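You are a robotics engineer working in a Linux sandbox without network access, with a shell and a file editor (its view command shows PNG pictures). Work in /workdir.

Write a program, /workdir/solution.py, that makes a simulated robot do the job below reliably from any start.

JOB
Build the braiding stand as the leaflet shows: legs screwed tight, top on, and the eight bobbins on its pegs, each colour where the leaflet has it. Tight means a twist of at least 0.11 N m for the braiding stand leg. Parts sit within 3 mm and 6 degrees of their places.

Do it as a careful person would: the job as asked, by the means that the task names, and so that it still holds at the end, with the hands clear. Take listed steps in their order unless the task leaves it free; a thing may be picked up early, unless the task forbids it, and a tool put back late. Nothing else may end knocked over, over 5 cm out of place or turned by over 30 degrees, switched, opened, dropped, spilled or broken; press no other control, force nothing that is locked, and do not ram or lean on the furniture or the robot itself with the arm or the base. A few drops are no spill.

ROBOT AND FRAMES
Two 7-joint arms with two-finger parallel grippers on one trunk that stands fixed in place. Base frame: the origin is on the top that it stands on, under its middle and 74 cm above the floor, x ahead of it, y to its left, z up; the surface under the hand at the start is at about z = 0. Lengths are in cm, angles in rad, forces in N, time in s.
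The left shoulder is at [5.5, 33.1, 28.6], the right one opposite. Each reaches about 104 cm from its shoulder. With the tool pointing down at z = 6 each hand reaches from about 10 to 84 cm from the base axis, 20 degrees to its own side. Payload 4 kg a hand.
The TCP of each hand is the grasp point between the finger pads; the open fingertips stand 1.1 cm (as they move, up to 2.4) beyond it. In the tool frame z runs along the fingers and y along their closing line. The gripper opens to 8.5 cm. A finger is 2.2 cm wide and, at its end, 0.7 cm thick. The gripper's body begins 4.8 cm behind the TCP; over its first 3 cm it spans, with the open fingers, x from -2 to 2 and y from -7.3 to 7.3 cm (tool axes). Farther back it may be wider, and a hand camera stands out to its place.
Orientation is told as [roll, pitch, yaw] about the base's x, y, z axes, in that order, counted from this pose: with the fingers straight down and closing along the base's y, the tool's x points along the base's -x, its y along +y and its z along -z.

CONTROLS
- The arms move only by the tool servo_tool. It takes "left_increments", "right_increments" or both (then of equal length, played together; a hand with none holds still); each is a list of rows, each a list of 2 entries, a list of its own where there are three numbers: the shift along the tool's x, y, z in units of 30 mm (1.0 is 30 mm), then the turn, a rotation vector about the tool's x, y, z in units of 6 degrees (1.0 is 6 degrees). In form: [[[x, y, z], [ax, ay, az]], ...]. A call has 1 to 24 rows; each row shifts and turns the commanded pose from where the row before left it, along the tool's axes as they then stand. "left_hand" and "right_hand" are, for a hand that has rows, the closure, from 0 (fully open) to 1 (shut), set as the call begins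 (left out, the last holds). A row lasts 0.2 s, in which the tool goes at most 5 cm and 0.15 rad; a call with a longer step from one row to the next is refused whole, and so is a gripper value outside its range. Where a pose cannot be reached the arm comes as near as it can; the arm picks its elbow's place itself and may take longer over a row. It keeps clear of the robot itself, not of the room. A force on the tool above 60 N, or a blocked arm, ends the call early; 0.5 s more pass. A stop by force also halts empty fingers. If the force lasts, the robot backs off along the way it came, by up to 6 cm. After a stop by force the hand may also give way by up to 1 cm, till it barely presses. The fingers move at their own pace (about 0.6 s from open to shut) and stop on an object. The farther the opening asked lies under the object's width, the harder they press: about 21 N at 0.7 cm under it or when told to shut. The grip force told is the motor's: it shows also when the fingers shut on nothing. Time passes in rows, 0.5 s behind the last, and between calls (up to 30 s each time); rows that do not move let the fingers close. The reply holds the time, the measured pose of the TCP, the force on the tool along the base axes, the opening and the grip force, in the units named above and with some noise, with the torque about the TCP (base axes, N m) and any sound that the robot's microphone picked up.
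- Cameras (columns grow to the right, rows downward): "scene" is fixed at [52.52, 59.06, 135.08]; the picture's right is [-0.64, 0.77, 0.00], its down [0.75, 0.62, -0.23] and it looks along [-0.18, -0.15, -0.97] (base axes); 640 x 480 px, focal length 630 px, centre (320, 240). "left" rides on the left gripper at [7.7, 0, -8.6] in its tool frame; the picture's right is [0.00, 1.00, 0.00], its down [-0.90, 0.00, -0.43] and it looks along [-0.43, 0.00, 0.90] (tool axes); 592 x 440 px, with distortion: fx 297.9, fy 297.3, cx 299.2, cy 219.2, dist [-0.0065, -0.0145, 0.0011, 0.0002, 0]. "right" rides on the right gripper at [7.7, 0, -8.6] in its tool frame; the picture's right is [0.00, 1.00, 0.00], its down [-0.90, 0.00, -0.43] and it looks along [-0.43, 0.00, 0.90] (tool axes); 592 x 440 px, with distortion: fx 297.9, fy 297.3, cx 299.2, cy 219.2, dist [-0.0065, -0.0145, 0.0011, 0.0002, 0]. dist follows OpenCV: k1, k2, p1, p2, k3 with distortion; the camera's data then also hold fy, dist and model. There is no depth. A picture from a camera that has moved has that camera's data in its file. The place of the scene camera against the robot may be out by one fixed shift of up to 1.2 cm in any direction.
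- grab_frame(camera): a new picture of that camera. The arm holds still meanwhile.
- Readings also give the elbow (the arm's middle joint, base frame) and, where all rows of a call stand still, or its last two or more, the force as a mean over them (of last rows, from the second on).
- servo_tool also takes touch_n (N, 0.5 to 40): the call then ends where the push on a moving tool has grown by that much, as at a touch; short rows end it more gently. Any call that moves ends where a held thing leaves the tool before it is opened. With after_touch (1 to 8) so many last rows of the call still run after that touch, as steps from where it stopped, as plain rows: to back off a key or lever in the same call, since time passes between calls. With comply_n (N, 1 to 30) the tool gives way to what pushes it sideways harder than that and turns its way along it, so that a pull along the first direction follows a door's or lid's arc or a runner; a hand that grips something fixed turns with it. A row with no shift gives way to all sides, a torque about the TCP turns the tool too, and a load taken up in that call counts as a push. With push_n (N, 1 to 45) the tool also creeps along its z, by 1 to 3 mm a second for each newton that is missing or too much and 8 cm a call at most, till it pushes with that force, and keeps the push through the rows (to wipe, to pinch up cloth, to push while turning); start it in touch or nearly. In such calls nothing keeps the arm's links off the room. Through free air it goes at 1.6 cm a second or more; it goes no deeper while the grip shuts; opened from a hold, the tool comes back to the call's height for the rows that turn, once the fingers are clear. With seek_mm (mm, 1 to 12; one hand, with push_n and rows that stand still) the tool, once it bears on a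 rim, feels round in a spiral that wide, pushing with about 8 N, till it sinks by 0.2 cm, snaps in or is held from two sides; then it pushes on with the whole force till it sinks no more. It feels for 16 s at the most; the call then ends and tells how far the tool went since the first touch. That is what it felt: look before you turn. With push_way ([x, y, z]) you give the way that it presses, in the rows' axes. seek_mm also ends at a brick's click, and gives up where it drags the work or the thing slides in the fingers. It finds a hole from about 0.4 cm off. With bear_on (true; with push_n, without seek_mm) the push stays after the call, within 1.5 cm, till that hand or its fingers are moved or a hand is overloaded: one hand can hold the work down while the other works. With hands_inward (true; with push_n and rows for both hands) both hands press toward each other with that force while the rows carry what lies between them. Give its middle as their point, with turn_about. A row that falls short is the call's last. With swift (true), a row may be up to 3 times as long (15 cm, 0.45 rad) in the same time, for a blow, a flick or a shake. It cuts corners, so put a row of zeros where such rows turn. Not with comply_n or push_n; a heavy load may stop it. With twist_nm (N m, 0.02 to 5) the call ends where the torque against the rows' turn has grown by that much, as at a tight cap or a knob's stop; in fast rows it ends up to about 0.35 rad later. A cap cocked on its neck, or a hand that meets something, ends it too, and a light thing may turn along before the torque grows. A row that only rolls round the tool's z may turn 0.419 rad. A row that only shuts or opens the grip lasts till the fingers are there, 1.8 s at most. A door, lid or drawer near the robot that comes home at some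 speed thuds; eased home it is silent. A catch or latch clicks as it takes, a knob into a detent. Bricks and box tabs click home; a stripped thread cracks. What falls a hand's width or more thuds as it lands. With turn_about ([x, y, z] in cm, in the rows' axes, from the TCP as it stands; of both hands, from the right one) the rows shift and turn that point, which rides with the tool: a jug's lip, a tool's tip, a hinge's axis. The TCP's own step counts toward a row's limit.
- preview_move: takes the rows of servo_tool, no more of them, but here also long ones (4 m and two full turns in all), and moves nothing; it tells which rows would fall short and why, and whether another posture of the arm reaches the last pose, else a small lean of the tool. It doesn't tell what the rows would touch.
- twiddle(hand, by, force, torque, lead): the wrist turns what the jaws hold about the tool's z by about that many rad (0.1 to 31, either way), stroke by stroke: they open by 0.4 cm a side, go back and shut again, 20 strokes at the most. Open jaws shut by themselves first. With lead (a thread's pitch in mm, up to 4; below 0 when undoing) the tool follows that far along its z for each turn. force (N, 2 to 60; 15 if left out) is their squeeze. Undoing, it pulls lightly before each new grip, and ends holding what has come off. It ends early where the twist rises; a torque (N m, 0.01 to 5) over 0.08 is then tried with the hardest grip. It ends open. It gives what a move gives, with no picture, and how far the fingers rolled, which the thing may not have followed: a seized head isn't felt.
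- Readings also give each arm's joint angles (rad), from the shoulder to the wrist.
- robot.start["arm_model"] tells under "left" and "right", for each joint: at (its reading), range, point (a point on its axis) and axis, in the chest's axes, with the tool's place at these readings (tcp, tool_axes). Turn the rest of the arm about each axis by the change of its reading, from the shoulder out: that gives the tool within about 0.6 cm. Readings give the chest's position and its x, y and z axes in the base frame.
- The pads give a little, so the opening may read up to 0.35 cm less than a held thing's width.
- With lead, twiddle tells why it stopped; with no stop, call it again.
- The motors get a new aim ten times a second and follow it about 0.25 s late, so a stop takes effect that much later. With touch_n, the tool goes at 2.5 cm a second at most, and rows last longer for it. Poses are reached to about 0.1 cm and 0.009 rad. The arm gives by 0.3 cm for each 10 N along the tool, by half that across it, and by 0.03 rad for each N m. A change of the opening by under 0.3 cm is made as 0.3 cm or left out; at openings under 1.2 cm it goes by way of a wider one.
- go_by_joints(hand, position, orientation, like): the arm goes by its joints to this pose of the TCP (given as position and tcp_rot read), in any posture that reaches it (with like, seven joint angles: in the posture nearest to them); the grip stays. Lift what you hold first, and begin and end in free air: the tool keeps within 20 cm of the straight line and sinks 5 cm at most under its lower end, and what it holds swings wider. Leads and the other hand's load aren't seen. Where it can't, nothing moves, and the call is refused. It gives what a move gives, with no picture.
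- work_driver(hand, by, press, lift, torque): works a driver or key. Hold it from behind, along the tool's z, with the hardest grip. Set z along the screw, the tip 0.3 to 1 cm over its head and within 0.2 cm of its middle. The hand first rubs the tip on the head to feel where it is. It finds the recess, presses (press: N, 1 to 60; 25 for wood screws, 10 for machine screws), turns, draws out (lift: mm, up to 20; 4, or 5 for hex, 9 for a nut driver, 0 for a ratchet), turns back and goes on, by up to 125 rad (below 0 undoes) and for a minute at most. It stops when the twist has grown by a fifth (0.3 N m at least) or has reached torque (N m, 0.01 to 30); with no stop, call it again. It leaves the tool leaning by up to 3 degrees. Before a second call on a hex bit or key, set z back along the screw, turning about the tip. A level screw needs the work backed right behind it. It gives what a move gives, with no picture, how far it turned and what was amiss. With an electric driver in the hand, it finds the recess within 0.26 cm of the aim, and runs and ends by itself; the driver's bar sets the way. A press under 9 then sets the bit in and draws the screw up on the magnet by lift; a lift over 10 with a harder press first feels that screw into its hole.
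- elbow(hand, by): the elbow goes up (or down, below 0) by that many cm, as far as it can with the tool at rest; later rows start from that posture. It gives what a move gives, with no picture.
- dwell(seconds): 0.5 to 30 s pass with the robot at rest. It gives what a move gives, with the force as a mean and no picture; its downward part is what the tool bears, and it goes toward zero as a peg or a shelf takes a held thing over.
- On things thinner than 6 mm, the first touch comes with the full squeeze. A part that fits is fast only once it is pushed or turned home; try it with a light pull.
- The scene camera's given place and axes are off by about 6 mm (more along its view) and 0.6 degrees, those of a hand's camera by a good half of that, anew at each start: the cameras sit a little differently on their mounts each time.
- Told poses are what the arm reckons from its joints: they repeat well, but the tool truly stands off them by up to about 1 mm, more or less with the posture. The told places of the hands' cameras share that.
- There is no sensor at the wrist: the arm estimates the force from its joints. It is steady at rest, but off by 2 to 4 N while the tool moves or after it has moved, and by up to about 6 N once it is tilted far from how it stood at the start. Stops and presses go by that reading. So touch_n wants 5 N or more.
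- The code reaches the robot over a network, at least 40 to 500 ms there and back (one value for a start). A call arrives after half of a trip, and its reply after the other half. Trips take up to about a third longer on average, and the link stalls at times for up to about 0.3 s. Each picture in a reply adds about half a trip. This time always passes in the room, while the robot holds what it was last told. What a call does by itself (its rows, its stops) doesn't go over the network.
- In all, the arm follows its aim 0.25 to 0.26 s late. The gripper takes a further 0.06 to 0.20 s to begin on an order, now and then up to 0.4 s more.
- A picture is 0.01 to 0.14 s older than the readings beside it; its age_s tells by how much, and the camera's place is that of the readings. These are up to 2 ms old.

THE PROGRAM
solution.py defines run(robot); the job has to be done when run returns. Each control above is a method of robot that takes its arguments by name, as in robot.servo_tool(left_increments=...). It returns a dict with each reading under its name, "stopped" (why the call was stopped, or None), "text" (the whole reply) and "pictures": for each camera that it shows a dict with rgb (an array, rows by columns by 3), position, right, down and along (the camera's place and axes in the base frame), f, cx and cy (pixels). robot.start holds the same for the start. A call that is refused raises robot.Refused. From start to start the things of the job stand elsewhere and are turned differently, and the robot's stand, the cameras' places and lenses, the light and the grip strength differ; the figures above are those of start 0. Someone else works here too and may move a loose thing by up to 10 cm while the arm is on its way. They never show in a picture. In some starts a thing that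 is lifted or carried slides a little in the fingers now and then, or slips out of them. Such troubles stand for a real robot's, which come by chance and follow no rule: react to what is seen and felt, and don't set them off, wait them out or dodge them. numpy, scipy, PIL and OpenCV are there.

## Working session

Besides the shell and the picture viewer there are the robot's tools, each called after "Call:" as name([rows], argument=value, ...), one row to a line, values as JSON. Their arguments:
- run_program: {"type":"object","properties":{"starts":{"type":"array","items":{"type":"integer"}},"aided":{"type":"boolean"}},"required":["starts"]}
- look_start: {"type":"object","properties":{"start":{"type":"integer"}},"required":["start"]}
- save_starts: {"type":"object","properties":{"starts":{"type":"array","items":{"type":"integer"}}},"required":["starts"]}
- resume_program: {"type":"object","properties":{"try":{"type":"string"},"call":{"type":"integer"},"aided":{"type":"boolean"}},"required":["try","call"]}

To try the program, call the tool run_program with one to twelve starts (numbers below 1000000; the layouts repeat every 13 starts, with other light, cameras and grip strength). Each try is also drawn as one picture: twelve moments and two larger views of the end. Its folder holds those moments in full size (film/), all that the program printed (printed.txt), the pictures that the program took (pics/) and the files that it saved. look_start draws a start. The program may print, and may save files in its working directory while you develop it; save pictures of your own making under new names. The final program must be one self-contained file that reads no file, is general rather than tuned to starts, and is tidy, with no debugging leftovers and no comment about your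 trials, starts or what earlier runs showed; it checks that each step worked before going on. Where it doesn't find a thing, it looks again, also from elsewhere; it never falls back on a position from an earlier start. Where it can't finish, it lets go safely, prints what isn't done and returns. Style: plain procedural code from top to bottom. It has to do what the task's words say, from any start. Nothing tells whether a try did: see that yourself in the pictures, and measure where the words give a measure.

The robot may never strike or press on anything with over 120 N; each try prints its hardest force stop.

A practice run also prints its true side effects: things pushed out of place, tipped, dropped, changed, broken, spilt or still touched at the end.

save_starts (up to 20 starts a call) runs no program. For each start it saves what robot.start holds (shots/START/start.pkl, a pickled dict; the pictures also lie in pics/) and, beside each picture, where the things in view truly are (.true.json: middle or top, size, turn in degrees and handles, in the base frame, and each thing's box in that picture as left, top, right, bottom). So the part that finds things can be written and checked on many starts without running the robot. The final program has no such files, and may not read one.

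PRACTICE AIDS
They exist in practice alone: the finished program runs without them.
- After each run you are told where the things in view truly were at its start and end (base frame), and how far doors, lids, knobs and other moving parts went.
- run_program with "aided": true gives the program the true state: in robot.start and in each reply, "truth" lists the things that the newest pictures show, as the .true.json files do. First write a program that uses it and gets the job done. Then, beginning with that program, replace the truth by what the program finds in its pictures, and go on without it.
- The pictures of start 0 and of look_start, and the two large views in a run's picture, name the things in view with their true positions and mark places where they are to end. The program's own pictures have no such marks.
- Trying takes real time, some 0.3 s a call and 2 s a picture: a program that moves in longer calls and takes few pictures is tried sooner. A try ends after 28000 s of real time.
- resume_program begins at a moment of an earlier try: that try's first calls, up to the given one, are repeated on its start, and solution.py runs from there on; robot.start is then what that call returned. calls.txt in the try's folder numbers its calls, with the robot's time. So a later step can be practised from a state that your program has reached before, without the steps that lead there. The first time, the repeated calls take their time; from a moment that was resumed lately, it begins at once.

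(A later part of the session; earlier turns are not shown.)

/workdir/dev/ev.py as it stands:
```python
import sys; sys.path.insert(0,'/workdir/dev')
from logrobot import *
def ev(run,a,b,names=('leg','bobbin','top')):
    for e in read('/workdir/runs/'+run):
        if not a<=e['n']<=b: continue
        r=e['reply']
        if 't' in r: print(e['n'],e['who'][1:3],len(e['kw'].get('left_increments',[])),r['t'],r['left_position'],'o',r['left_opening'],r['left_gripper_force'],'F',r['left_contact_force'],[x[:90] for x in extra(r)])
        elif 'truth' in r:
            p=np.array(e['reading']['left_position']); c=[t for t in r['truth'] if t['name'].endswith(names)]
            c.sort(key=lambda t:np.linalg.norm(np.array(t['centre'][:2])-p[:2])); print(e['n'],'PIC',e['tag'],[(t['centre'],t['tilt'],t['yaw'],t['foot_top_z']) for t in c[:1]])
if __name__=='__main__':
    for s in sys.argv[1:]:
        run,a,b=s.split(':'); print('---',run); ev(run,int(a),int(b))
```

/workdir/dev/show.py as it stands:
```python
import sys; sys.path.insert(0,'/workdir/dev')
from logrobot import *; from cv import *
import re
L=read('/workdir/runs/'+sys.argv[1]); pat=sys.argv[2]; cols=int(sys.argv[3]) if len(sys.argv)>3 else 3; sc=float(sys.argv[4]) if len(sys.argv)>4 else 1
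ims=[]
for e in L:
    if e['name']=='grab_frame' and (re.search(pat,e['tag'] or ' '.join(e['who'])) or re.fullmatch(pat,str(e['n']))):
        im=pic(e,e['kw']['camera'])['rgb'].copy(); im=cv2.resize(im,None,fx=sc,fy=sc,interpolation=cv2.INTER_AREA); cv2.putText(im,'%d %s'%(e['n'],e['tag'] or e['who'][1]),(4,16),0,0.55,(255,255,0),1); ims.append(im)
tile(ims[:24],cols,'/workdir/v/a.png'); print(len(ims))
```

```bash
cd /workdir; cat dev/inject.py; for s in 600 607 610 601 604; do echo "=== $s"; grep -nE "Trouble|!!|stock|Gave|END" runs/021_start$s/out.txt | cut -c1-330 | head -24; done
```

```text
import numpy as np, pickle
from types import SimpleNamespace as NS
def install(g,R,args):
    """args: key=value; slips leg=1 bobbin=2 top=1 ; only=legs ; lie=1 (lay a bobbin down) ; putback=1"""
    opt=dict(a.split('=') for a in args)
    rng=np.random.default_rng(int(abs(R.start['pictures']['left']['rgb'][::7,::7].astype(int).sum()))%100000+int(opt.get('seed',0)))
    picks={'leg':set(rng.permutation(4)[:int(opt.get('leg',0))]),'bobbin':set(rng.permutation(8)[:int(opt.get('bobbin',0))]),'top':set(range(int(opt.get('top',0))))}
    backs={'leg':{int(rng.integers(4))},'bobbin':{int(rng.integers(8))},'top':{0}} if 'putback' in opt else {}
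    st=NS(rows=None,step=None,injected=0,back=False,surveys=0)
    attempt=g['attempt']
    def att(job,step,*d):
        name=step.__name__[6:]; st.surveys=0; st.injected=0
        if opt.get('only')=='legs' and name in('bobbin','top'): return
        if opt.get('only')=='nobobbins' and name=='bobbin': return
        if opt.get('only')=='bobbins' and name in('leg','top'): return
        st.arm=name in picks and d[0] in picks[name]; st.back=name in backs and d[0] in backs[name]; st.step=(name,d[0] if name in picks else None)
        return attempt(job,step,*d)
    g['attempt']=att
    send=g['send']
    def snd(job,rows,hand='left',**o):
        if job.held and st.arm and not o:
            if st.rows is None: st.rows=int(rng.uniform(float(opt.get('lo',3)),float(opt.get('hi',20))))
            if st.rows<len(rows):
                if st.rows: send(job,rows[:st.rows])
                w=job.held.part.width; th=g['load'](job)
                print('!! slip of',st.step,'at',g['middle'](th).round(1),'tilt',np.degrees(np.arccos(th.axes[2,2].clip(-1,1))).round())
                send(job,[g['STILL']],left_hand=1-(w+0.7)/8.5); send(job,[g['STILL']]*2)
                z=g['tool_pose'](job)[0][2]
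                job.reading=dict(job.reading,stopped='the held thing left the tool (injected)',left_opening=w-0.8); st.arm=False; st.rows=None; st.injected=1
                return False
            st.rows-=len(rows)
        return send(job,rows,hand,**o)
    g['send']=snd
    insert=g['insert']
    def ins(job,*a):
        if st.back:
            st.back=False; print('!! put back',st.step); g['put_back'](job); raise g['Trouble']('injected put back')
        return insert(job,*a)
    g['insert']=ins
    survey=g['survey']
    def sur(job,*a):
        try: return survey(job,*a)
        except g['Trouble'] as t:
            if 'cannot find' in str(t):
                tr=R.grab_frame(camera='scene').get('truth',[]); kit=[x for x in tr if x['name'].startswith('braiding')]
                print('!! scene:',[(x['name'][-6:],x['centre'],x['tilt']) for x in kit if x['tilt'] or x['centre'][2]<0 or x['name'].endswith('top')])
                st.surveys+=1
                if st.surveys>=2 or any(x['centre'][2]<-20 and x['name'].endswith(st.step[0]) for x in kit):
                    if st.step[0]=='bobbin': print('!! faking',st.step); job.built.add(st.step)
                    else: raise SystemExit('lost')
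            raise
    g['survey']=sur
=== 600
37:[11] stock [] [('lw', [14.3, 15.3, 11.2], 1.0), ('lw', [8.1, 13.6, 11.2], 1.0), ('lw', [9.7, 7.4, 11.2], 1.0), ('lw', [15.9, 9.1, 11.2], 1.0), ('tw', [32.7, 9.6, 0.8], 1.0), ('by', [27.6, 59.7, 2.1], 1.0), ('by', [14.3, 53.2, 2.1], 1.0), ('bb', [34.2, 53.0, 2.1], 1.0), ('bb', [21.0, 59.7, 2.0], 1.0), ('br', [20.9, 53.1, 2.1],
106:[160] !! slip of ('bobbin', 4) at [16.3 46.  20.2] tilt 2.0
107:[162] Trouble in mount_bobbin: the arm stopped on its way: the held thing left the tool (injected)
122:[175] stock [('leg', 0), ('leg', 1), ('leg', 2), ('leg', 3)] [('tw', [32.4, 9.5, 0.9], 1.0), ('by', [27.7, 59.5, 2.1], 1.0), ('bb', [34.2, 52.8, 2.1], 1.0), ('bb', [21.0, 59.6, 2.1], 1.0), ('br', [27.6, 52.9, 2.1], 1.0), ('br', [21.0, 53.0, 2.1], 1.0), ('bg', [34.3, 59.4, 2.1], 1.0), ('bg', [14.4, 59.6, 2.0], 1.0), ('by', [1
140:[207] !! slip of ('bobbin', 3) at [24.9 51.6  8. ] tilt 1.0
141:[209] Trouble in mount_bobbin: the arm stopped on its way: the held thing left the tool (injected)
155:[222] stock [('bobbin', 4), ('leg', 0), ('leg', 1), ('leg', 2), ('leg', 3)] [('tw', [32.4, 9.5, 0.9], 1.0), ('bb', [34.2, 52.8, 2.1], 1.0), ('bb', [21.0, 59.6, 2.0], 1.0), ('br', [27.6, 52.9, 2.1], 1.0), ('br', [20.8, 53.1, 2.1], 1.0), ('bg', [34.3, 59.4, 2.1], 1.0), ('bg', [14.4, 59.6, 2.0], 1.0), ('by', [23.7, 50.8, 2.2], 
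160:[222] Trouble in mount_bobbin: the hand cannot get at the bobbin
173:[233] stock [('bobbin', 4), ('leg', 0), ('leg', 1), ('leg', 2), ('leg', 3)] [('tw', [32.5, 9.5, 0.9], 1.0), ('bb', [34.1, 52.8, 2.2], 1.0), ('bb', [21.0, 59.5, 2.1], 1.0), ('br', [27.6, 52.9, 2.1], 1.0), ('br', [20.8, 53.1, 2.2], 1.0), ('bg', [34.2, 59.4, 2.1], 1.0), ('bg', [14.4, 59.6, 2.1], 1.0), ('by', [23.7, 50.7, 2.4], 
178:[233] Trouble in mount_bobbin: the hand cannot get at the bobbin
192:[244] stock [('bobbin', 4), ('leg', 0), ('leg', 1), ('leg', 2), ('leg', 3)] [('tw', [32.4, 9.5, 0.8], 1.0), ('bb', [21.0, 59.6, 2.0], 1.0), ('bb', [34.2, 52.8, 2.1], 1.0), ('br', [27.6, 52.9, 2.1], 1.0), ('br', [20.8, 53.1, 2.1], 1.0), ('bg', [14.4, 59.6, 2.0], 1.0), ('bg', [34.3, 59.4, 2.1], 1.0), ('by', [23.6, 51.0, 2.1], 
197:[244] Trouble in mount_bobbin: the hand cannot get at the bobbin
210:[257] stock [('bobbin', 4), ('leg', 0), ('leg', 1), ('leg', 2), ('leg', 3)] [('tw', [32.4, 9.5, 0.9], 1.0), ('bb', [34.1, 52.8, 2.2], 1.0), ('bb', [21.0, 59.5, 2.1], 1.0), ('br', [27.6, 52.9, 2.2], 1.0), ('br', [20.8, 53.1, 2.2], 1.0), ('bg', [34.2, 59.4, 2.2], 1.0), ('bg', [14.4, 59.6, 2.1], 1.0), ('by', [23.6, 50.6, 2.4], 
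215:[257] Trouble in mount_bobbin: the hand cannot get at the bobbin
229:[270] stock [('bobbin', 4), ('leg', 0), ('leg', 1), ('leg', 2), ('leg', 3)] [('tw', [32.4, 9.5, 0.9], 1.0), ('bb', [34.2, 52.8, 2.2], 1.0), ('bb', [21.0, 59.5, 2.1], 1.0), ('br', [27.6, 52.9, 2.1], 1.0), ('br', [20.8, 53.1, 2.1], 1.0), ('bg', [14.4, 59.6, 2.0], 1.0), ('bg', [34.3, 59.4, 2.1], 1.0), ('by', [23.8, 50.9, 2.3], 
234:[270] Trouble in mount_bobbin: the hand cannot get at the bobbin
248:[283] stock [('bobbin', 4), ('leg', 0), ('leg', 1), ('leg', 2), ('leg', 3)] [('tw', [32.4, 9.5, 0.9], 1.0), ('bb', [34.1, 52.8, 2.1], 1.0), ('bb', [21.0, 59.5, 2.1], 1.0), ('br', [27.6, 52.9, 2.1], 1.0), ('br', [20.8, 53.1, 2.1], 1.0), ('bg', [34.2, 59.4, 2.1], 1.0), ('bg', [14.4, 59.6, 2.0], 1.0), ('by', [23.6, 50.9, 2.1], 
253:[283] Trouble in mount_bobbin: the hand cannot get at the bobbin
254:[283] Gave up, since mount_bobbin keeps failing. Not done: mount_bobbin 3, mount_bobbin 2, mount_bobbin 1, mount_bobbin 0, mount_bobbin 7, mount_bobbin 6, mount_bobbin 5, mount_top 0
255:END t=853.1 calls=284 wall=1413
=== 607
28:[11] stock [] [('lw', [18.7, 17.3, 11.2], 1.0), ('lw', [12.3, 18.2, 11.2], 1.0), ('lw', [11.4, 11.8, 11.2], 1.0), ('lw', [17.9, 11.0, 11.2], 1.0), ('tw', [34.0, 14.1, 0.8], 1.0), ('by', [11.6, 57.9, 2.1], 1.0), ('by', [25.4, 63.3, 2.1], 1.0), ('bb', [31.4, 56.1, 2.2], 1.0), ('bb', [18.8, 63.9, 2.1], 1.0), ('br', [24.8, 56.7, 
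97:[157] !! slip of ('bobbin', 4) at [19.3 44.3  8.6] tilt 1.0
98:[159] Trouble in mount_bobbin: the arm stopped on its way: the held thing left the tool (injected)
113:[172] stock [('leg', 0), ('leg', 1), ('leg', 2), ('leg', 3)] [('tw', [33.8, 14.2, 0.8], 1.0), ('by', [11.6, 57.8, 2.0], 1.0), ('bb', [31.4, 56.0, 2.1], 1.0), ('bb', [18.8, 63.8, 2.0], 1.0), ('br', [25.3, 57.0, 2.1], 1.0), ('br', [18.2, 57.4, 2.1], 1.0), ('bg', [12.2, 64.4, 2.0], 1.0), ('bg', [32.0, 62.6, 2.1], 1.0), ('by', [
132:[193] Trouble in mount_bobbin: the hand cannot get at the bobbin
146:[207] stock [('bobbin', 4), ('leg', 0), ('leg', 1), ('leg', 2), ('leg', 3)] [('tw', [33.8, 14.2, 0.8], 1.0), ('bb', [31.4, 56.1, 2.1], 1.0), ('bb', [18.8, 63.9, 2.0], 1.0), ('br', [25.3, 57.1, 2.1], 1.0), ('br', [18.2, 57.4, 2.1], 1.0), ('bg', [12.2, 64.5, 2.0], 1.0), ('bg', [32.0, 62.7, 2.1], 1.0), ('by', [21.7, 55.6, 1.8],
151:[207] Trouble in mount_bobbin: the hand cannot get at the bobbin
165:[218] stock [('bobbin', 4), ('leg', 0), ('leg', 1), ('leg', 2), ('leg', 3)] [('tw', [33.8, 14.1, 0.8], 1.0), ('bb', [31.4, 56.0, 2.1], 1.0), ('bb', [18.8, 63.8, 2.0], 1.0), ('br', [25.3, 57.0, 2.0], 1.0), ('br', [18.2, 57.4, 2.1], 1.0), ('bg', [12.2, 64.4, 2.0], 1.0), ('bg', [32.0, 62.6, 2.0], 1.0), ('by', [21.7, 55.6, 1.8],
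170:[218] Trouble in mount_bobbin: the hand cannot get at the bobbin
184:[229] stock [('bobbin', 4), ('leg', 0), ('leg', 1), ('leg', 2), ('leg', 3)] [('tw', [33.8, 14.1, 0.8], 1.0), ('bb', [31.4, 56.0, 2.1], 1.0), ('bb', [18.8, 63.8, 2.0], 1.0), ('br', [25.3, 57.0, 2.1], 1.0), ('br', [18.2, 57.4, 2.0], 1.0), ('bg', [32.0, 62.6, 2.0], 1.0), ('bg', [12.2, 64.4, 1.9], 1.0), ('by', [21.6, 55.7, 1.7],
189:[229] Trouble in mount_bobbin: the hand cannot get at the bobbin
203:[242] stock [('bobbin', 4), ('leg', 0), ('leg', 1), ('leg', 2), ('leg', 3)] [('tw', [33.8, 14.2, 0.8], 1.0), ('bb', [31.4, 56.1, 2.1], 1.0), ('bb', [18.8, 63.9, 2.0], 1.0), ('br', [25.3, 57.1, 2.1], 1.0), ('br', [18.2, 57.4, 2.1], 1.0), ('bg', [32.0, 62.6, 2.0], 1.0), ('bg', [12.2, 64.4, 2.0], 1.0), ('by', [21.9, 55.4, 1.8],
208:[242] Trouble in mount_bobbin: the hand cannot get at the bobbin
222:[255] stock [('bobbin', 4), ('leg', 0), ('leg', 1), ('leg', 2), ('leg', 3)] [('tw', [33.9, 14.2, 0.8], 1.0), ('bb', [31.4, 56.0, 2.1], 1.0), ('bb', [18.8, 63.8, 2.0], 1.0), ('br', [25.3, 57.0, 2.1], 1.0), ('br', [18.2, 57.4, 2.1], 1.0), ('bg', [32.0, 62.6, 2.0], 1.0), ('bg', [12.2, 64.4, 2.0], 1.0), ('by', [21.7, 55.6, 2.0],
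227:[255] Trouble in mount_bobbin: the hand cannot get at the bobbin
241:[268] stock [('bobbin', 4), ('leg', 0), ('leg', 1), ('leg', 2), ('leg', 3)] [('tw', [33.9, 14.1, 0.8], 1.0), ('bb', [31.4, 56.0, 2.1], 1.0), ('bb', [18.8, 63.8, 2.0], 1.0), ('br', [25.3, 57.0, 2.1], 1.0), ('br', [18.2, 57.4, 2.1], 1.0), ('bg', [32.0, 62.6, 2.0], 1.0), ('bg', [12.2, 64.4, 2.0], 1.0), ('by', [21.6, 55.6, 1.7],
246:[268] Trouble in mount_bobbin: the hand cannot get at the bobbin
247:[268] Gave up, since mount_bobbin keeps failing. Not done: mount_bobbin 3, mount_bobbin 2, mount_bobbin 1, mount_bobbin 0, mount_bobbin 7, mount_bobbin 6, mount_bobbin 5, mount_top 0
248:END t=809.1 calls=269 wall=1326
=== 610
34:[11] stock [] [('lw', [8.2, 18.7, 11.2], 1.0), ('lw', [6.5, 12.4, 11.1], 1.0), ('lw', [14.4, 16.9, 11.2], 1.0), ('lw', [12.7, 10.7, 11.2], 1.0), ('tw', [31.5, 12.5, 0.8], 1.0), ('by', [21.3, 62.4, 2.1], 1.0), ('by', [8.0, 55.8, 2.0], 1.0), ('bb', [27.9, 55.7, 2.1], 1.0), ('bb', [14.7, 62.4, 2.0], 1.0), ('br', [21.3, 55.8, 2.1
114:[180] !! slip of ('bobbin', 3) at [18.9 48.6  8. ] tilt 0.0
115:[182] Trouble in mount_bobbin: the arm stopped on its way: the held thing left the tool (injected)
129:[195] stock [('bobbin', 4), ('leg', 0), ('leg', 1), ('leg', 2), ('leg', 3)] [('tw', [31.4, 12.5, 0.8], 1.0), ('bb', [27.9, 55.7, 2.1], 1.0), ('bb', [14.7, 62.4, 2.0], 1.0), ('br', [21.3, 55.7, 2.1], 1.0), ('br', [14.7, 55.7, 2.1], 1.0), ('bg', [28.0, 62.3, 2.1], 1.0), ('bg', [8.1, 62.4, 2.0], 1.0), ('by', [10.8, 38.0, 1.7], 
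134:[195] Trouble in mount_bobbin: the hand cannot get at the bobbin
148:[206] stock [('bobbin', 4), ('leg', 0), ('leg', 1), ('leg', 2), ('leg', 3)] [('tw', [31.4, 12.5, 0.8], 1.0), ('bb', [27.9, 55.7, 2.1], 1.0), ('bb', [14.7, 62.3, 2.0], 1.0), ('br', [21.3, 55.7, 2.1], 1.0), ('br', [14.7, 55.7, 2.1], 1.0), ('bg', [27.9, 62.3, 2.1], 1.0), ('bg', [8.1, 62.4, 2.0], 1.0), ('by', [10.7, 38.0, 1.5], 
153:[206] Trouble in mount_bobbin: the hand cannot get at the bobbin
167:[217] stock [('bobbin', 4), ('leg', 0), ('leg', 1), ('leg', 2), ('leg', 3)] [('tw', [31.4, 12.5, 0.8], 1.0), ('bb', [14.6, 62.4, 2.0], 1.0), ('bb', [27.9, 55.7, 2.1], 1.0), ('br', [21.3, 55.7, 2.1], 1.0), ('br', [14.6, 55.8, 2.0], 1.0), ('bg', [27.9, 62.3, 2.0], 1.0), ('bg', [8.1, 62.4, 2.0], 1.0), ('by', [11.1, 37.9, 1.9], 
172:[217] Trouble in mount_bobbin: the hand cannot get at the bobbin
186:[230] stock [('bobbin', 4), ('leg', 0), ('leg', 1), ('leg', 2), ('leg', 3)] [('tw', [31.4, 12.5, 0.8], 1.0), ('bb', [27.9, 55.7, 2.1], 1.0), ('bb', [14.7, 62.3, 2.0], 1.0), ('br', [21.3, 55.7, 2.1], 1.0), ('br', [14.7, 55.7, 2.1], 1.0), ('bg', [27.9, 62.3, 2.1], 1.0), ('bg', [8.1, 62.4, 2.0], 1.0), ('by', [10.8, 37.9, 1.8], 
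191:[230] Trouble in mount_bobbin: the hand cannot get at the bobbin
205:[243] stock [('bobbin', 4), ('leg', 0), ('leg', 1), ('leg', 2), ('leg', 3)] [('tw', [31.4, 12.5, 0.8], 1.0), ('bb', [14.7, 62.4, 2.0], 1.0), ('bb', [27.9, 55.7, 2.1], 1.0), ('br', [21.3, 55.7, 2.1], 1.0), ('br', [14.7, 55.8, 2.1], 1.0), ('bg', [27.9, 62.3, 2.1], 1.0), ('bg', [8.1, 62.4, 2.0], 1.0), ('by', [10.7, 38.1, 1.7], 
210:[243] Trouble in mount_bobbin: the hand cannot get at the bobbin
224:[256] stock [('bobbin', 4), ('leg', 0), ('leg', 1), ('leg', 2), ('leg', 3)] [('tw', [31.4, 12.5, 0.8], 1.0), ('bb', [27.9, 55.6, 2.2], 1.0), ('bb', [14.7, 62.3, 2.1], 1.0), ('br', [21.3, 55.7, 2.1], 1.0), ('br', [14.7, 55.7, 2.1], 1.0), ('bg', [27.9, 62.3, 2.1], 1.0), ('bg', [8.1, 62.4, 2.1], 1.0), ('by', [10.7, 38.0, 1.5], 
229:[256] Trouble in mount_bobbin: the hand cannot get at the bobbin
230:[256] Gave up, since mount_bobbin keeps failing. Not done: mount_bobbin 3, mount_bobbin 2, mount_bobbin 1, mount_bobbin 0, mount_bobbin 7, mount_bobbin 6, mount_bobbin 5, mount_top 0
231:END t=837.5 calls=257 wall=1352
=== 601
41:[11] stock [] [('lw', [4.5, 19.9, 11.2], 1.0), ('lw', [10.9, 20.5, 11.2], 1.0), ('lw', [5.0, 13.5, 11.2], 1.0), ('lw', [11.3, 14.1, 11.2], 1.0), ('tw', [30.5, 9.2, 0.8], 1.0), ('by', [29.9, 64.7, 2.1], 1.0), ('by', [16.9, 57.7, 2.1], 1.0), ('bb', [23.3, 64.5, 2.1], 1.0), ('bb', [36.8, 58.3, 2.1], 1.0), ('br', [23.6, 57.9, 2.1
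110:[159] !! slip of ('bobbin', 4) at [26.9 59.2  7.6] tilt 0.0
111:[161] Trouble in mount_bobbin: the arm stopped on its way: the held thing left the tool (injected)
129:[174] stock [('leg', 0), ('leg', 1), ('leg', 2), ('leg', 3)] [('tw', [30.4, 9.2, 0.8], 1.0), ('bb', [23.3, 64.4, 2.1], 1.0), ('bb', [36.7, 58.3, 2.2], 1.0), ('br', [30.2, 58.0, 2.1], 1.0), ('br', [23.3, 57.7, 2.2], 1.0), ('bg', [16.7, 64.2, 2.1], 1.0), ('bg', [36.5, 64.9, 2.1], 1.0), ('by', [30.3, 66.2, 1.8], 0.11), ('by', [
137:[189] Trouble in mount_bobbin: the bobbin is not in the fingers as it was
141:[192] Trouble in mount_bobbin: the bobbin is not in the fingers as it was
159:[212] stock [('leg', 0), ('leg', 1), ('leg', 2), ('leg', 3)] [('tw', [30.4, 9.2, 0.8], 1.0), ('by', [16.9, 57.6, 2.0], 1.0), ('bb', [36.7, 58.3, 2.1], 1.0), ('bb', [23.3, 64.5, 2.0], 1.0), ('br', [30.3, 58.1, 2.1], 1.0), ('br', [23.4, 57.7, 2.1], 1.0), ('bg', [16.6, 64.2, 2.0], 1.0), ('bg', [36.5, 65.0, 2.0], 1.0), ('by', [3
167:[228] Trouble in mount_bobbin: the bobbin is not in the fingers as it was
169:[230] Trouble in mount_bobbin: it found no way there; nothing moved
171:[232] Trouble in mount_bobbin: it found no way there; nothing moved
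173:[234] Trouble in mount_bobbin: it found no way there; nothing moved
174:[234] Gave up, since mount_bobbin keeps failing. Not done: mount_bobbin 4, mount_bobbin 3, mount_bobbin 2, mount_bobbin 1, mount_bobbin 0, mount_bobbin 7, mount_bobbin 6, mount_bobbin 5, mount_top 0
175:END t=784.7 calls=243 wall=1361
=== 604
31:[11] stock [] [('lw', [10.0, 19.8, 11.2], 1.0), ('lw', [8.4, 13.6, 11.2], 1.0), ('lw', [16.2, 18.1, 11.2], 1.0), ('lw', [14.6, 11.9, 11.2], 1.0), ('tw', [32.0, 13.7, 0.8], 1.0), ('by', [23.1, 65.5, 2.1], 1.0), ('by', [10.6, 57.5, 2.0], 1.0), ('bb', [16.5, 64.8, 2.0], 1.0), ('bb', [30.4, 59.6, 2.1], 1.0), ('br', [23.8, 58.9, 2
147:[253] !! slip of ('bobbin', 0) at [21.7 56.9  7.8] tilt 1.0
148:[255] Trouble in mount_bobbin: the arm stopped on its way: the held thing left the tool (injected)
159:[268] stock [('bobbin', 1), ('bobbin', 2), ('bobbin', 3), ('bobbin', 4), ('leg', 0), ('leg', 1), ('leg', 2), ('leg', 3)] [('tw', [31.9, 13.6, 0.8], 1.0), ('br', [24.0, 58.9, 2.1], 1.0), ('bg', [10.0, 64.0, 2.0], 1.0), ('bg', [29.8, 66.0, 2.0], 1.0), ('br', [14.0, 66.3, 2.1], 0.07)]
173:[289] Trouble in mount_bobbin: the bobbin does not sit where it belongs
187:[302] stock [('bobbin', 1), ('bobbin', 2), ('bobbin', 3), ('bobbin', 4), ('leg', 0), ('leg', 1), ('leg', 2), ('leg', 3)] [('tw', [31.9, 13.6, 0.8], 1.0), ('br', [24.6, 58.8, 2.1], 1.0), ('bg', [30.0, 66.2, 2.1], 1.0), ('bg', [10.5, 63.1, 2.0], 1.0), ('br', [40.7, 37.7, 4.1], 0.02)]
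227:[373] !! slip of ('bobbin', 5) at [17.5 41.1 20.2] tilt 1.0
228:[375] Trouble in mount_bobbin: the arm stopped on its way: the held thing left the tool (injected)
234:[388] stock [('bobbin', 0), ('bobbin', 1), ('bobbin', 2), ('bobbin', 3), ('bobbin', 4), ('bobbin', 6), ('bobbin', 7), ('leg', 0), ('leg', 1), ('leg', 2), ('leg', 3)] [('tw', [31.9, 13.6, 0.8], 1.0), ('bg', [5.2, 53.8, 1.5], -0.12)]
241:[402] Trouble in mount_bobbin: the bobbin needs another grip
247:[414] stock [('bobbin', 0), ('bobbin', 1), ('bobbin', 2), ('bobbin', 3), ('bobbin', 4), ('bobbin', 6), ('bobbin', 7), ('leg', 0), ('leg', 1), ('leg', 2), ('leg', 3)] [('tw', [31.9, 13.6, 0.8], 1.0), ('bg', [23.5, 65.3, 2.2], 0.03)]
254:[421] Trouble in mount_bobbin: it found no way there; nothing moved
256:[432] Trouble in mount_bobbin: the arm stopped on its way: stopped in row 7 (left hand): the arm was blocked (forearm on something outside); the commanded pose is now the measured one
262:[445] stock [('bobbin', 0), ('bobbin', 1), ('bobbin', 2), ('bobbin', 3), ('bobbin', 4), ('bobbin', 6), ('bobbin', 7), ('leg', 0), ('leg', 1), ('leg', 2), ('leg', 3)] [('tw', [31.9, 13.6, 0.8], 1.0), ('bg', [23.3, 65.4, 2.1], 0.02)]
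279:[477] !! slip of ('top', 0) at [31.7 15.8 24.8] tilt 0.0
280:[479] Trouble in mount_top: the arm stopped on its way: the held thing left the tool (injected)
284:[490] stock [('bobbin', 0), ('bobbin', 1), ('bobbin', 2), ('bobbin', 3), ('bobbin', 4), ('bobbin', 5), ('bobbin', 6), ('bobbin', 7), ('leg', 0), ('leg', 1), ('leg', 2), ('leg', 3)] [('tw', [31.2, 15.4, 0.8], 1.0)]
295:END t=1315.8 calls=512 wall=2213
```

```bash
cd /workdir; sed -n 129,175p runs/021_start601/out.txt | cut -c1-250 | grep -v "^\[[0-9]*\] \(top\|bobbin\) .* 1\.  \]$" | head -50; python dev/ev.py 021_start601:174:235 | cut -c1-230 | grep -v "survey" | head -60
```

```text
[174] stock [('leg', 0), ('leg', 1), ('leg', 2), ('leg', 3)] [('tw', [30.4, 9.2, 0.8], 1.0), ('bb', [23.3, 64.4, 2.1], 1.0), ('bb', [36.7, 58.3, 2.2], 1.0), ('br', [30.2, 58.0, 2.1], 1.0), ('br', [23.3, 57.7, 2.2], 1.0), ('bg', [16.7, 64.2, 2.1], 1.0
[174] choose [(np.float64(-2.32), [30.33, 66.24, 3.82, 1.15, 0.0], False), (np.float64(-99.0), [29.96, 65.42, 3.54, 1.15, -0.6], True)]
[174] choose [(np.float64(0.62), [29.56, 66.58, 3.58, 2.72, 0.55], False), (np.float64(0.62), [29.56, 66.58, 3.58, 2.72, 0.55], True)]
[174] choose [(np.float64(0.69), [31.35, 65.79, 3.36, -0.42, 0.77], False), (np.float64(0.69), [31.35, 65.79, 3.36, -0.42, 0.77], True)]
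[174] plan 4 yellow 17.99 [31.35 65.79  3.36 -0.42  0.77] False
[177] bobbin yellow [0.46] tint 0.62 135 [29.85 66.31  1.8 ] [ 0.9  -0.43 -0.04]
[184] peg 4 [18.2  38.2   5.07  5.03 -0.83] 0.59
[189] load 0.33 123 [ 0.14  0.33 -1.31] [ 0.  -1.6]
[189] Trouble in mount_bobbin: the bobbin is not in the fingers as it was
[189] == mount_bobbin (4,) 659.7
[190] peg 4 [18.2  38.2   5.07  5.03 -0.83] 0.59
[192] load 0.3 121 [ 0.13  0.11 -0.72] [-1.  -0.5]
[192] Trouble in mount_bobbin: the bobbin is not in the fingers as it was
[192] == mount_bobbin (4,) 663.2
[212] foot 0.67 1879 0.83 [27.72 38.36  0.  ] -10.4
[212] top wood [0.75, 0.76, 0.76] tint 0.98 532 [30.4   9.25  0.83] [ 0. -0.  1.]
[212] bobbin yellow [0.34] tint 0.79 347 [30.31 66.51  1.61] [0. 0. 1.]
[212] bobbin yellow [0.57] tint 0.73 276 [16.86 57.59  2.02] [0. 0. 1.]
[212] bobbin yellow [0.0] tint 0.17 258 [16.62 64.21  1.96] [0. 0. 1.]
[212] bobbin yellow [0.27] tint 0.69 352 [30.45 64.64  3.67] [0. 0. 1.]
[212] bobbin blue [0.67] tint 0.63 335 [36.74 58.33  2.1 ] [0. 0. 1.]
[212] bobbin blue [0.66] tint 0.66 295 [23.3  64.52  2.04] [0. 0. 1.]
[212] bobbin red [0.72] tint 0.73 351 [30.29 58.1   2.13] [0. 0. 1.]
[212] bobbin red [0.65] tint 0.64 326 [23.39 57.75  2.11] [0. 0. 1.]
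[212] bobbin green [0.64] tint 0.68 225 [36.52 65.04  2.03] [0. 0. 1.]
[212] bobbin green [0.7] tint 0.66 257 [16.62 64.21  1.96] [0. 0. 1.]
[212] bobbin yellow [0.5, 0.51, 0.39] tint 0.67 316 [30.53 66.43  1.85] [ 0.9  -0.42 -0.12]
[212] bobbin yellow [0.3, 0.28, 0.24] tint 0.55 319 [30.05 64.34  3.7 ] [ 0.99 -0.11 -0.12]
[212] bobbin yellow [0.35, 0.0, 0.0] tint 0.54 259 [18.4  56.31  4.08] [-0.75 -0.67 -0.  ]
[212] bobbin yellow [0.42, 0.55, 0.3] tint 0.67 248 [30.78 67.16  1.6 ] [ 0.9  -0.41 -0.15]
[212] stock [('leg', 0), ('leg', 1), ('leg', 2), ('leg', 3)] [('tw', [30.4, 9.2, 0.8], 1.0), ('by', [16.9, 57.6, 2.0], 1.0), ('bb', [36.7, 58.3, 2.1], 1.0), ('bb', [23.3, 64.5, 2.0], 1.0), ('br', [30.3, 58.1, 2.1], 1.0), ('br', [23.4, 57.7, 2.1], 1.0
[212] choose [(np.float64(-2.43), [30.78, 67.16, 3.6, 1.15, 0.0], False), (np.float64(-99.0), [31.15, 67.98, 3.32, -2.0, -0.6], True)]
[212] choose [(np.float64(0.59), [31.72, 66.73, 3.22, -0.43, 0.7], False), (np.float64(0.59), [31.72, 66.73, 3.22, -0.43, 0.7], True)]
[212] choose [(np.float64(0.8), [29.93, 67.55, 3.3, 2.72, 0.62], False), (np.float64(0.8), [29.93, 67.55, 3.3, 2.72, 0.62], True)]
[212] plan 4 yellow 18.06 [29.93 67.55  3.3   2.72  0.62] False
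[215] bobbin yellow [0.36] tint 0.56 157 [31.03 66.47  1.48] [-0.9   0.42  0.14]
[222] peg 4 [18.01 38.46  5.31  4.96 -0.81] 0.7
[228] load 0.19 120 [ 0.13 -0.1  -1.53] [-0.9  0.8]
[228] Trouble in mount_bobbin: the bobbin is not in the fingers as it was
[228] == mount_bobbin (4,) 747.9
[230] Trouble in mount_bobbin: it found no way there; nothing moved
[230] == mount_bobbin (4,) 752.2
[232] Trouble in mount_bobbin: it found no way there; nothing moved
[232] == mount_bobbin (4,) 754.8
[234] Trouble in mount_bobbin: it found no way there; nothing moved
[234] Gave up, since mount_bobbin keeps failing. Not done: mount_bobbin 4, mount_bobbin 3, mount_bobbin 2, mount_bobbin 1, mount_bobbin 0, mount_bobbin 7, mount_bobbin 6, mount_bobbin 5, mount_top 0
END t=784.7 calls=243 wall=1361
--- 021_start601
174 PIC  [([16.9, 57.6, 2.1], 0, -148.0, [0.4, 3.8])]
175 ['snd', 'set_opening'] 1 630.8 [19.11, 57.71, 31.92] o 4.85 0.1 F [-1.3, -2.6, 1.0] []
176 ['snd', 'follow'] 14 634.4 [31.45, 65.77, 8.42] o 4.85 0.0 F [-2.9, -1.9, 1.9] []
177 PIC  [([30.2, 66.2, 2.2], 90, 65.0, [-0.2, 4.6])]
178 ['snd', 'glide'] 2 636.1 [30.73, 65.9, 8.38] o 4.85 0.2 F [0.4, -1.9, 1.6] []
179 ['snd', 'glide'] 4 637.6 [30.73, 65.89, 3.62] o 4.85 0.7 F [-1.1, -2.3, 7.2] []
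180 ['snd', 'glide'] 2 638.8 [30.73, 65.98, 3.61] o 4.88 1.1 F [-1.9, 0.1, 10.4] []
181 ['snd', 'glide'] 2 640.0 [30.74, 65.94, 3.59] o 4.88 1.2 F [-2.5, 0.2, 13.1] []
182 ['snd', 'glide'] 2 641.1 [30.76, 65.93, 3.58] o 4.92 3.2 F [-3.1, 1.8, 17.8] []
183 ['snd', 'set_opening'] 1 642.8 [31.0, 65.85, 3.58] o 3.6 39.9 F [-0.2, 1.0, 16.3] []
184 ['snd', 'glide'] 4 644.4 [30.8, 65.72, 7.84] o 3.6 39.0 F [-2.0, -1.2, -1.2] []
185 ['snd', 'follow'] 15 648.2 [50.19, 37.49, 26.72] o 3.6 39.7 F [-1.3, 0.5, 0.5] []
186 ['travel', 'mount_bobbin'] 0 651.6 [65.22, 39.06, 47.66] o 3.6 40.6 F [-2.1, -0.7, -1.7] []
187 ['snd', 'follow'] 24 657.9 [18.09, 39.36, 15.0] o 3.6 39.7 F [-0.2, -0.8, -0.6] []
188 ['snd', 'follow'] 5 659.7 [18.21, 38.25, 9.08] o 3.6 39.8 F [0.8, -0.4, 1.2] []
189 PIC  [([18.7, 36.9, 8.4], 178, -8.0, [6.6, 10.2])]
190 ['snd', 'glide'] 3 661.6 [18.22, 38.29, 12.05] o 3.6 40.3 F [0.2, -1.7, -1.6] []
191 ['snd', 'follow'] 4 663.2 [18.21, 38.19, 9.06] o 3.6 40.0 F [-0.2, -0.3, 0.9] []
192 PIC  [([18.6, 36.8, 8.4], 177, -8.0, [6.6, 10.2])]
193 ['snd', 'glide'] 3 665.1 [18.16, 38.2, 12.08] o 3.6 39.9 F [0.8, -2.1, -2.0] []
194 ['snd', 'follow'] 24 670.9 [57.61, 39.28, 43.59] o 3.6 39.8 F [-2.3, -1.5, -0.8] []
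195 ['snd', 'follow'] 4 673.0 [65.52, 39.06, 47.45] o 3.6 39.5 F [-1.5, -1.0, -0.7] []
196 ['travel', 'set_down'] 0 676.5 [50.31, 37.56, 26.71] o 3.6 39.9 F [-0.2, -0.9, 1.0] []
197 ['snd', 'follow'] 14 680.0 [30.82, 65.79, 8.7] o 3.6 40.0 F [-2.3, -1.1, 0.0] []
198 ['snd', 'glide'] 2 681.2 [30.97, 65.89, 8.62] o 3.6 40.0 F [-1.1, -2.1, 0.5] []
199 ['snd', 'glide'] 2 682.4 [31.03, 65.78, 8.59] o 3.6 40.4 F [-1.8, 0.0, 0.0] []
200 ['snd', 'glide'] 2 683.5 [30.97, 65.85, 8.57] o 3.6 39.8 F [-1.0, -0.4, -0.2] []
201 ['snd', 'glide'] 12 686.9 [31.05, 65.83, 3.64] o 3.6 40.4 F [-0.4, -1.3, 2.3] ['stopped in row 12 (left hand): the force on the tool changed by as much as was asked; the ']
202 ['snd', 'set_opening'] 1 688.0 [31.02, 65.81, 3.63] o 4.8 0.0 F [0.3, -0.3, 0.9] []
203 ['snd', 'glide'] 4 689.6 [31.02, 65.77, 8.59] o 4.8 0.0 F [-1.6, -1.6, -0.3] []
204 ['snd', 'set_opening'] 1 691.0 [31.03, 65.78, 8.62] o 8.47 0.0 F [-1.1, -1.6, -0.7] []
205 ['snd', 'follow'] 13 694.7 [31.0, 34.14, 32.03] o 8.47 0.0 F [-0.9, -0.1, -1.9] []
206 PIC  [([30.7, 34.1, 11.4], 0, -142.0, [1.1, 21.8])]
207 ['snd', 'follow'] 9 697.8 [21.22, 13.22, 36.03] o 8.47 0.0 F [0.5, 0.7, 0.1] []
208 PIC  [([30.4, 9.3, 0.8], 0, 128.0, [0.0, 1.6])]
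209 ['snd', 'follow'] 7 700.5 [7.84, 10.16, 35.99] o 8.47 0.2 F [2.4, -0.5, 0.4] []
210 PIC  [([30.4, 9.3, 0.8], 0, 128.0, [0.0, 1.6])]
211 ['snd', 'follow'] 22 706.3 [22.3, 55.82, 31.93] o 8.47 0.1 F [-1.4, -2.1, -1.1] []
212 PIC  [([23.4, 57.8, 2.1], 0, -27.0, [0.4, 3.8])]
213 ['snd', 'set_opening'] 1 715.4 [22.3, 55.76, 31.9] o 4.8 0.0 F [-1.5, -2.2, -1.2] []
214 ['snd', 'follow'] 15 719.1 [29.93, 67.42, 8.25] o 4.8 0.0 F [-0.9, -1.9, 0.1] []
215 PIC  [([30.5, 66.4, 2.2], 90, 65.0, [-0.2, 4.7])]
216 ['snd', 'glide'] 2 720.8 [30.22, 66.86, 8.25] o 4.8 0.0 F [-0.7, -0.5, -0.1] []
217 ['snd', 'glide'] 4 722.4 [30.23, 67.09, 3.64] o 4.88 2.0 F [0.4, 0.9, 10.8] []
218 ['snd', 'glide'] 2 723.6 [30.29, 67.09, 3.56] o 4.92 4.7 F [1.0, 2.2, 18.3] []
219 ['snd', 'glide'] 2 724.8 [30.3, 67.11, 3.54] o 5.0 6.4 F [2.6, 3.8, 25.0] []
220 ['snd', 'glide'] 2 725.9 [30.29, 67.05, 3.51] o 5.05 8.7 F [4.6, 5.2, 30.9] []
221 ['snd', 'set_opening'] 1 727.7 [30.1, 67.09, 3.79] o 3.6 40.1 F [0.9, 5.0, 35.1] []
222 ['snd', 'glide'] 4 729.2 [29.94, 66.39, 7.03] o 3.6 39.7 F [-1.1, -1.8, -1.1] []
223 ['snd', 'follow'] 24 734.9 [48.55, 39.71, 25.28] o 3.6 39.7 F [-0.7, -1.0, -0.9] []
224 ['snd', 'follow'] 3 736.2 [50.12, 37.53, 26.82] o 3.6 39.3 F [-0.5, 0.4, -1.4] []
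225 ['travel', 'mount_bobbin'] 0 739.7 [65.3, 39.07, 47.7] o 3.6 39.4 F [-1.5, -1.8, -1.0] []
226 ['snd', 'follow'] 24 746.0 [17.81, 39.48, 15.94] o 3.6 39.3 F [0.3, -0.1, 2.2] []
227 ['snd', 'follow'] 6 747.9 [17.86, 38.25, 9.29] o 3.6 39.1 F [0.1, -0.7, 1.0] []
228 PIC  [([18.1, 37.2, 8.1], 6, -140.0, [6.2, 10.1])]
229 ['snd', 'glide'] 3 749.8 [17.86, 38.23, 12.33] o 3.6 39.7 F [-0.3, -0.8, -1.6] []
230 ['snd', 'glide'] 8 752.2 [17.87, 38.22, 35.97] o 3.6 39.5 F [0.8, 0.3, -1.0] []
231 ['snd', 'glide'] 3 753.9 [17.86, 38.26, 39.03] o 3.6 40.0 F [1.1, -1.2, -2.6] []
232 ['snd', 'glide'] 1 754.8 [17.86, 38.27, 39.0] o 3.6 39.7 F [1.1, -1.5, -2.4] []
```

```bash
cd /workdir; python dev/show.py 021_start601 "17[5-9]|18[0-9]|19[0-2]|21[3-9]|22[0-9]" 3 0.9
```

```text
5
```

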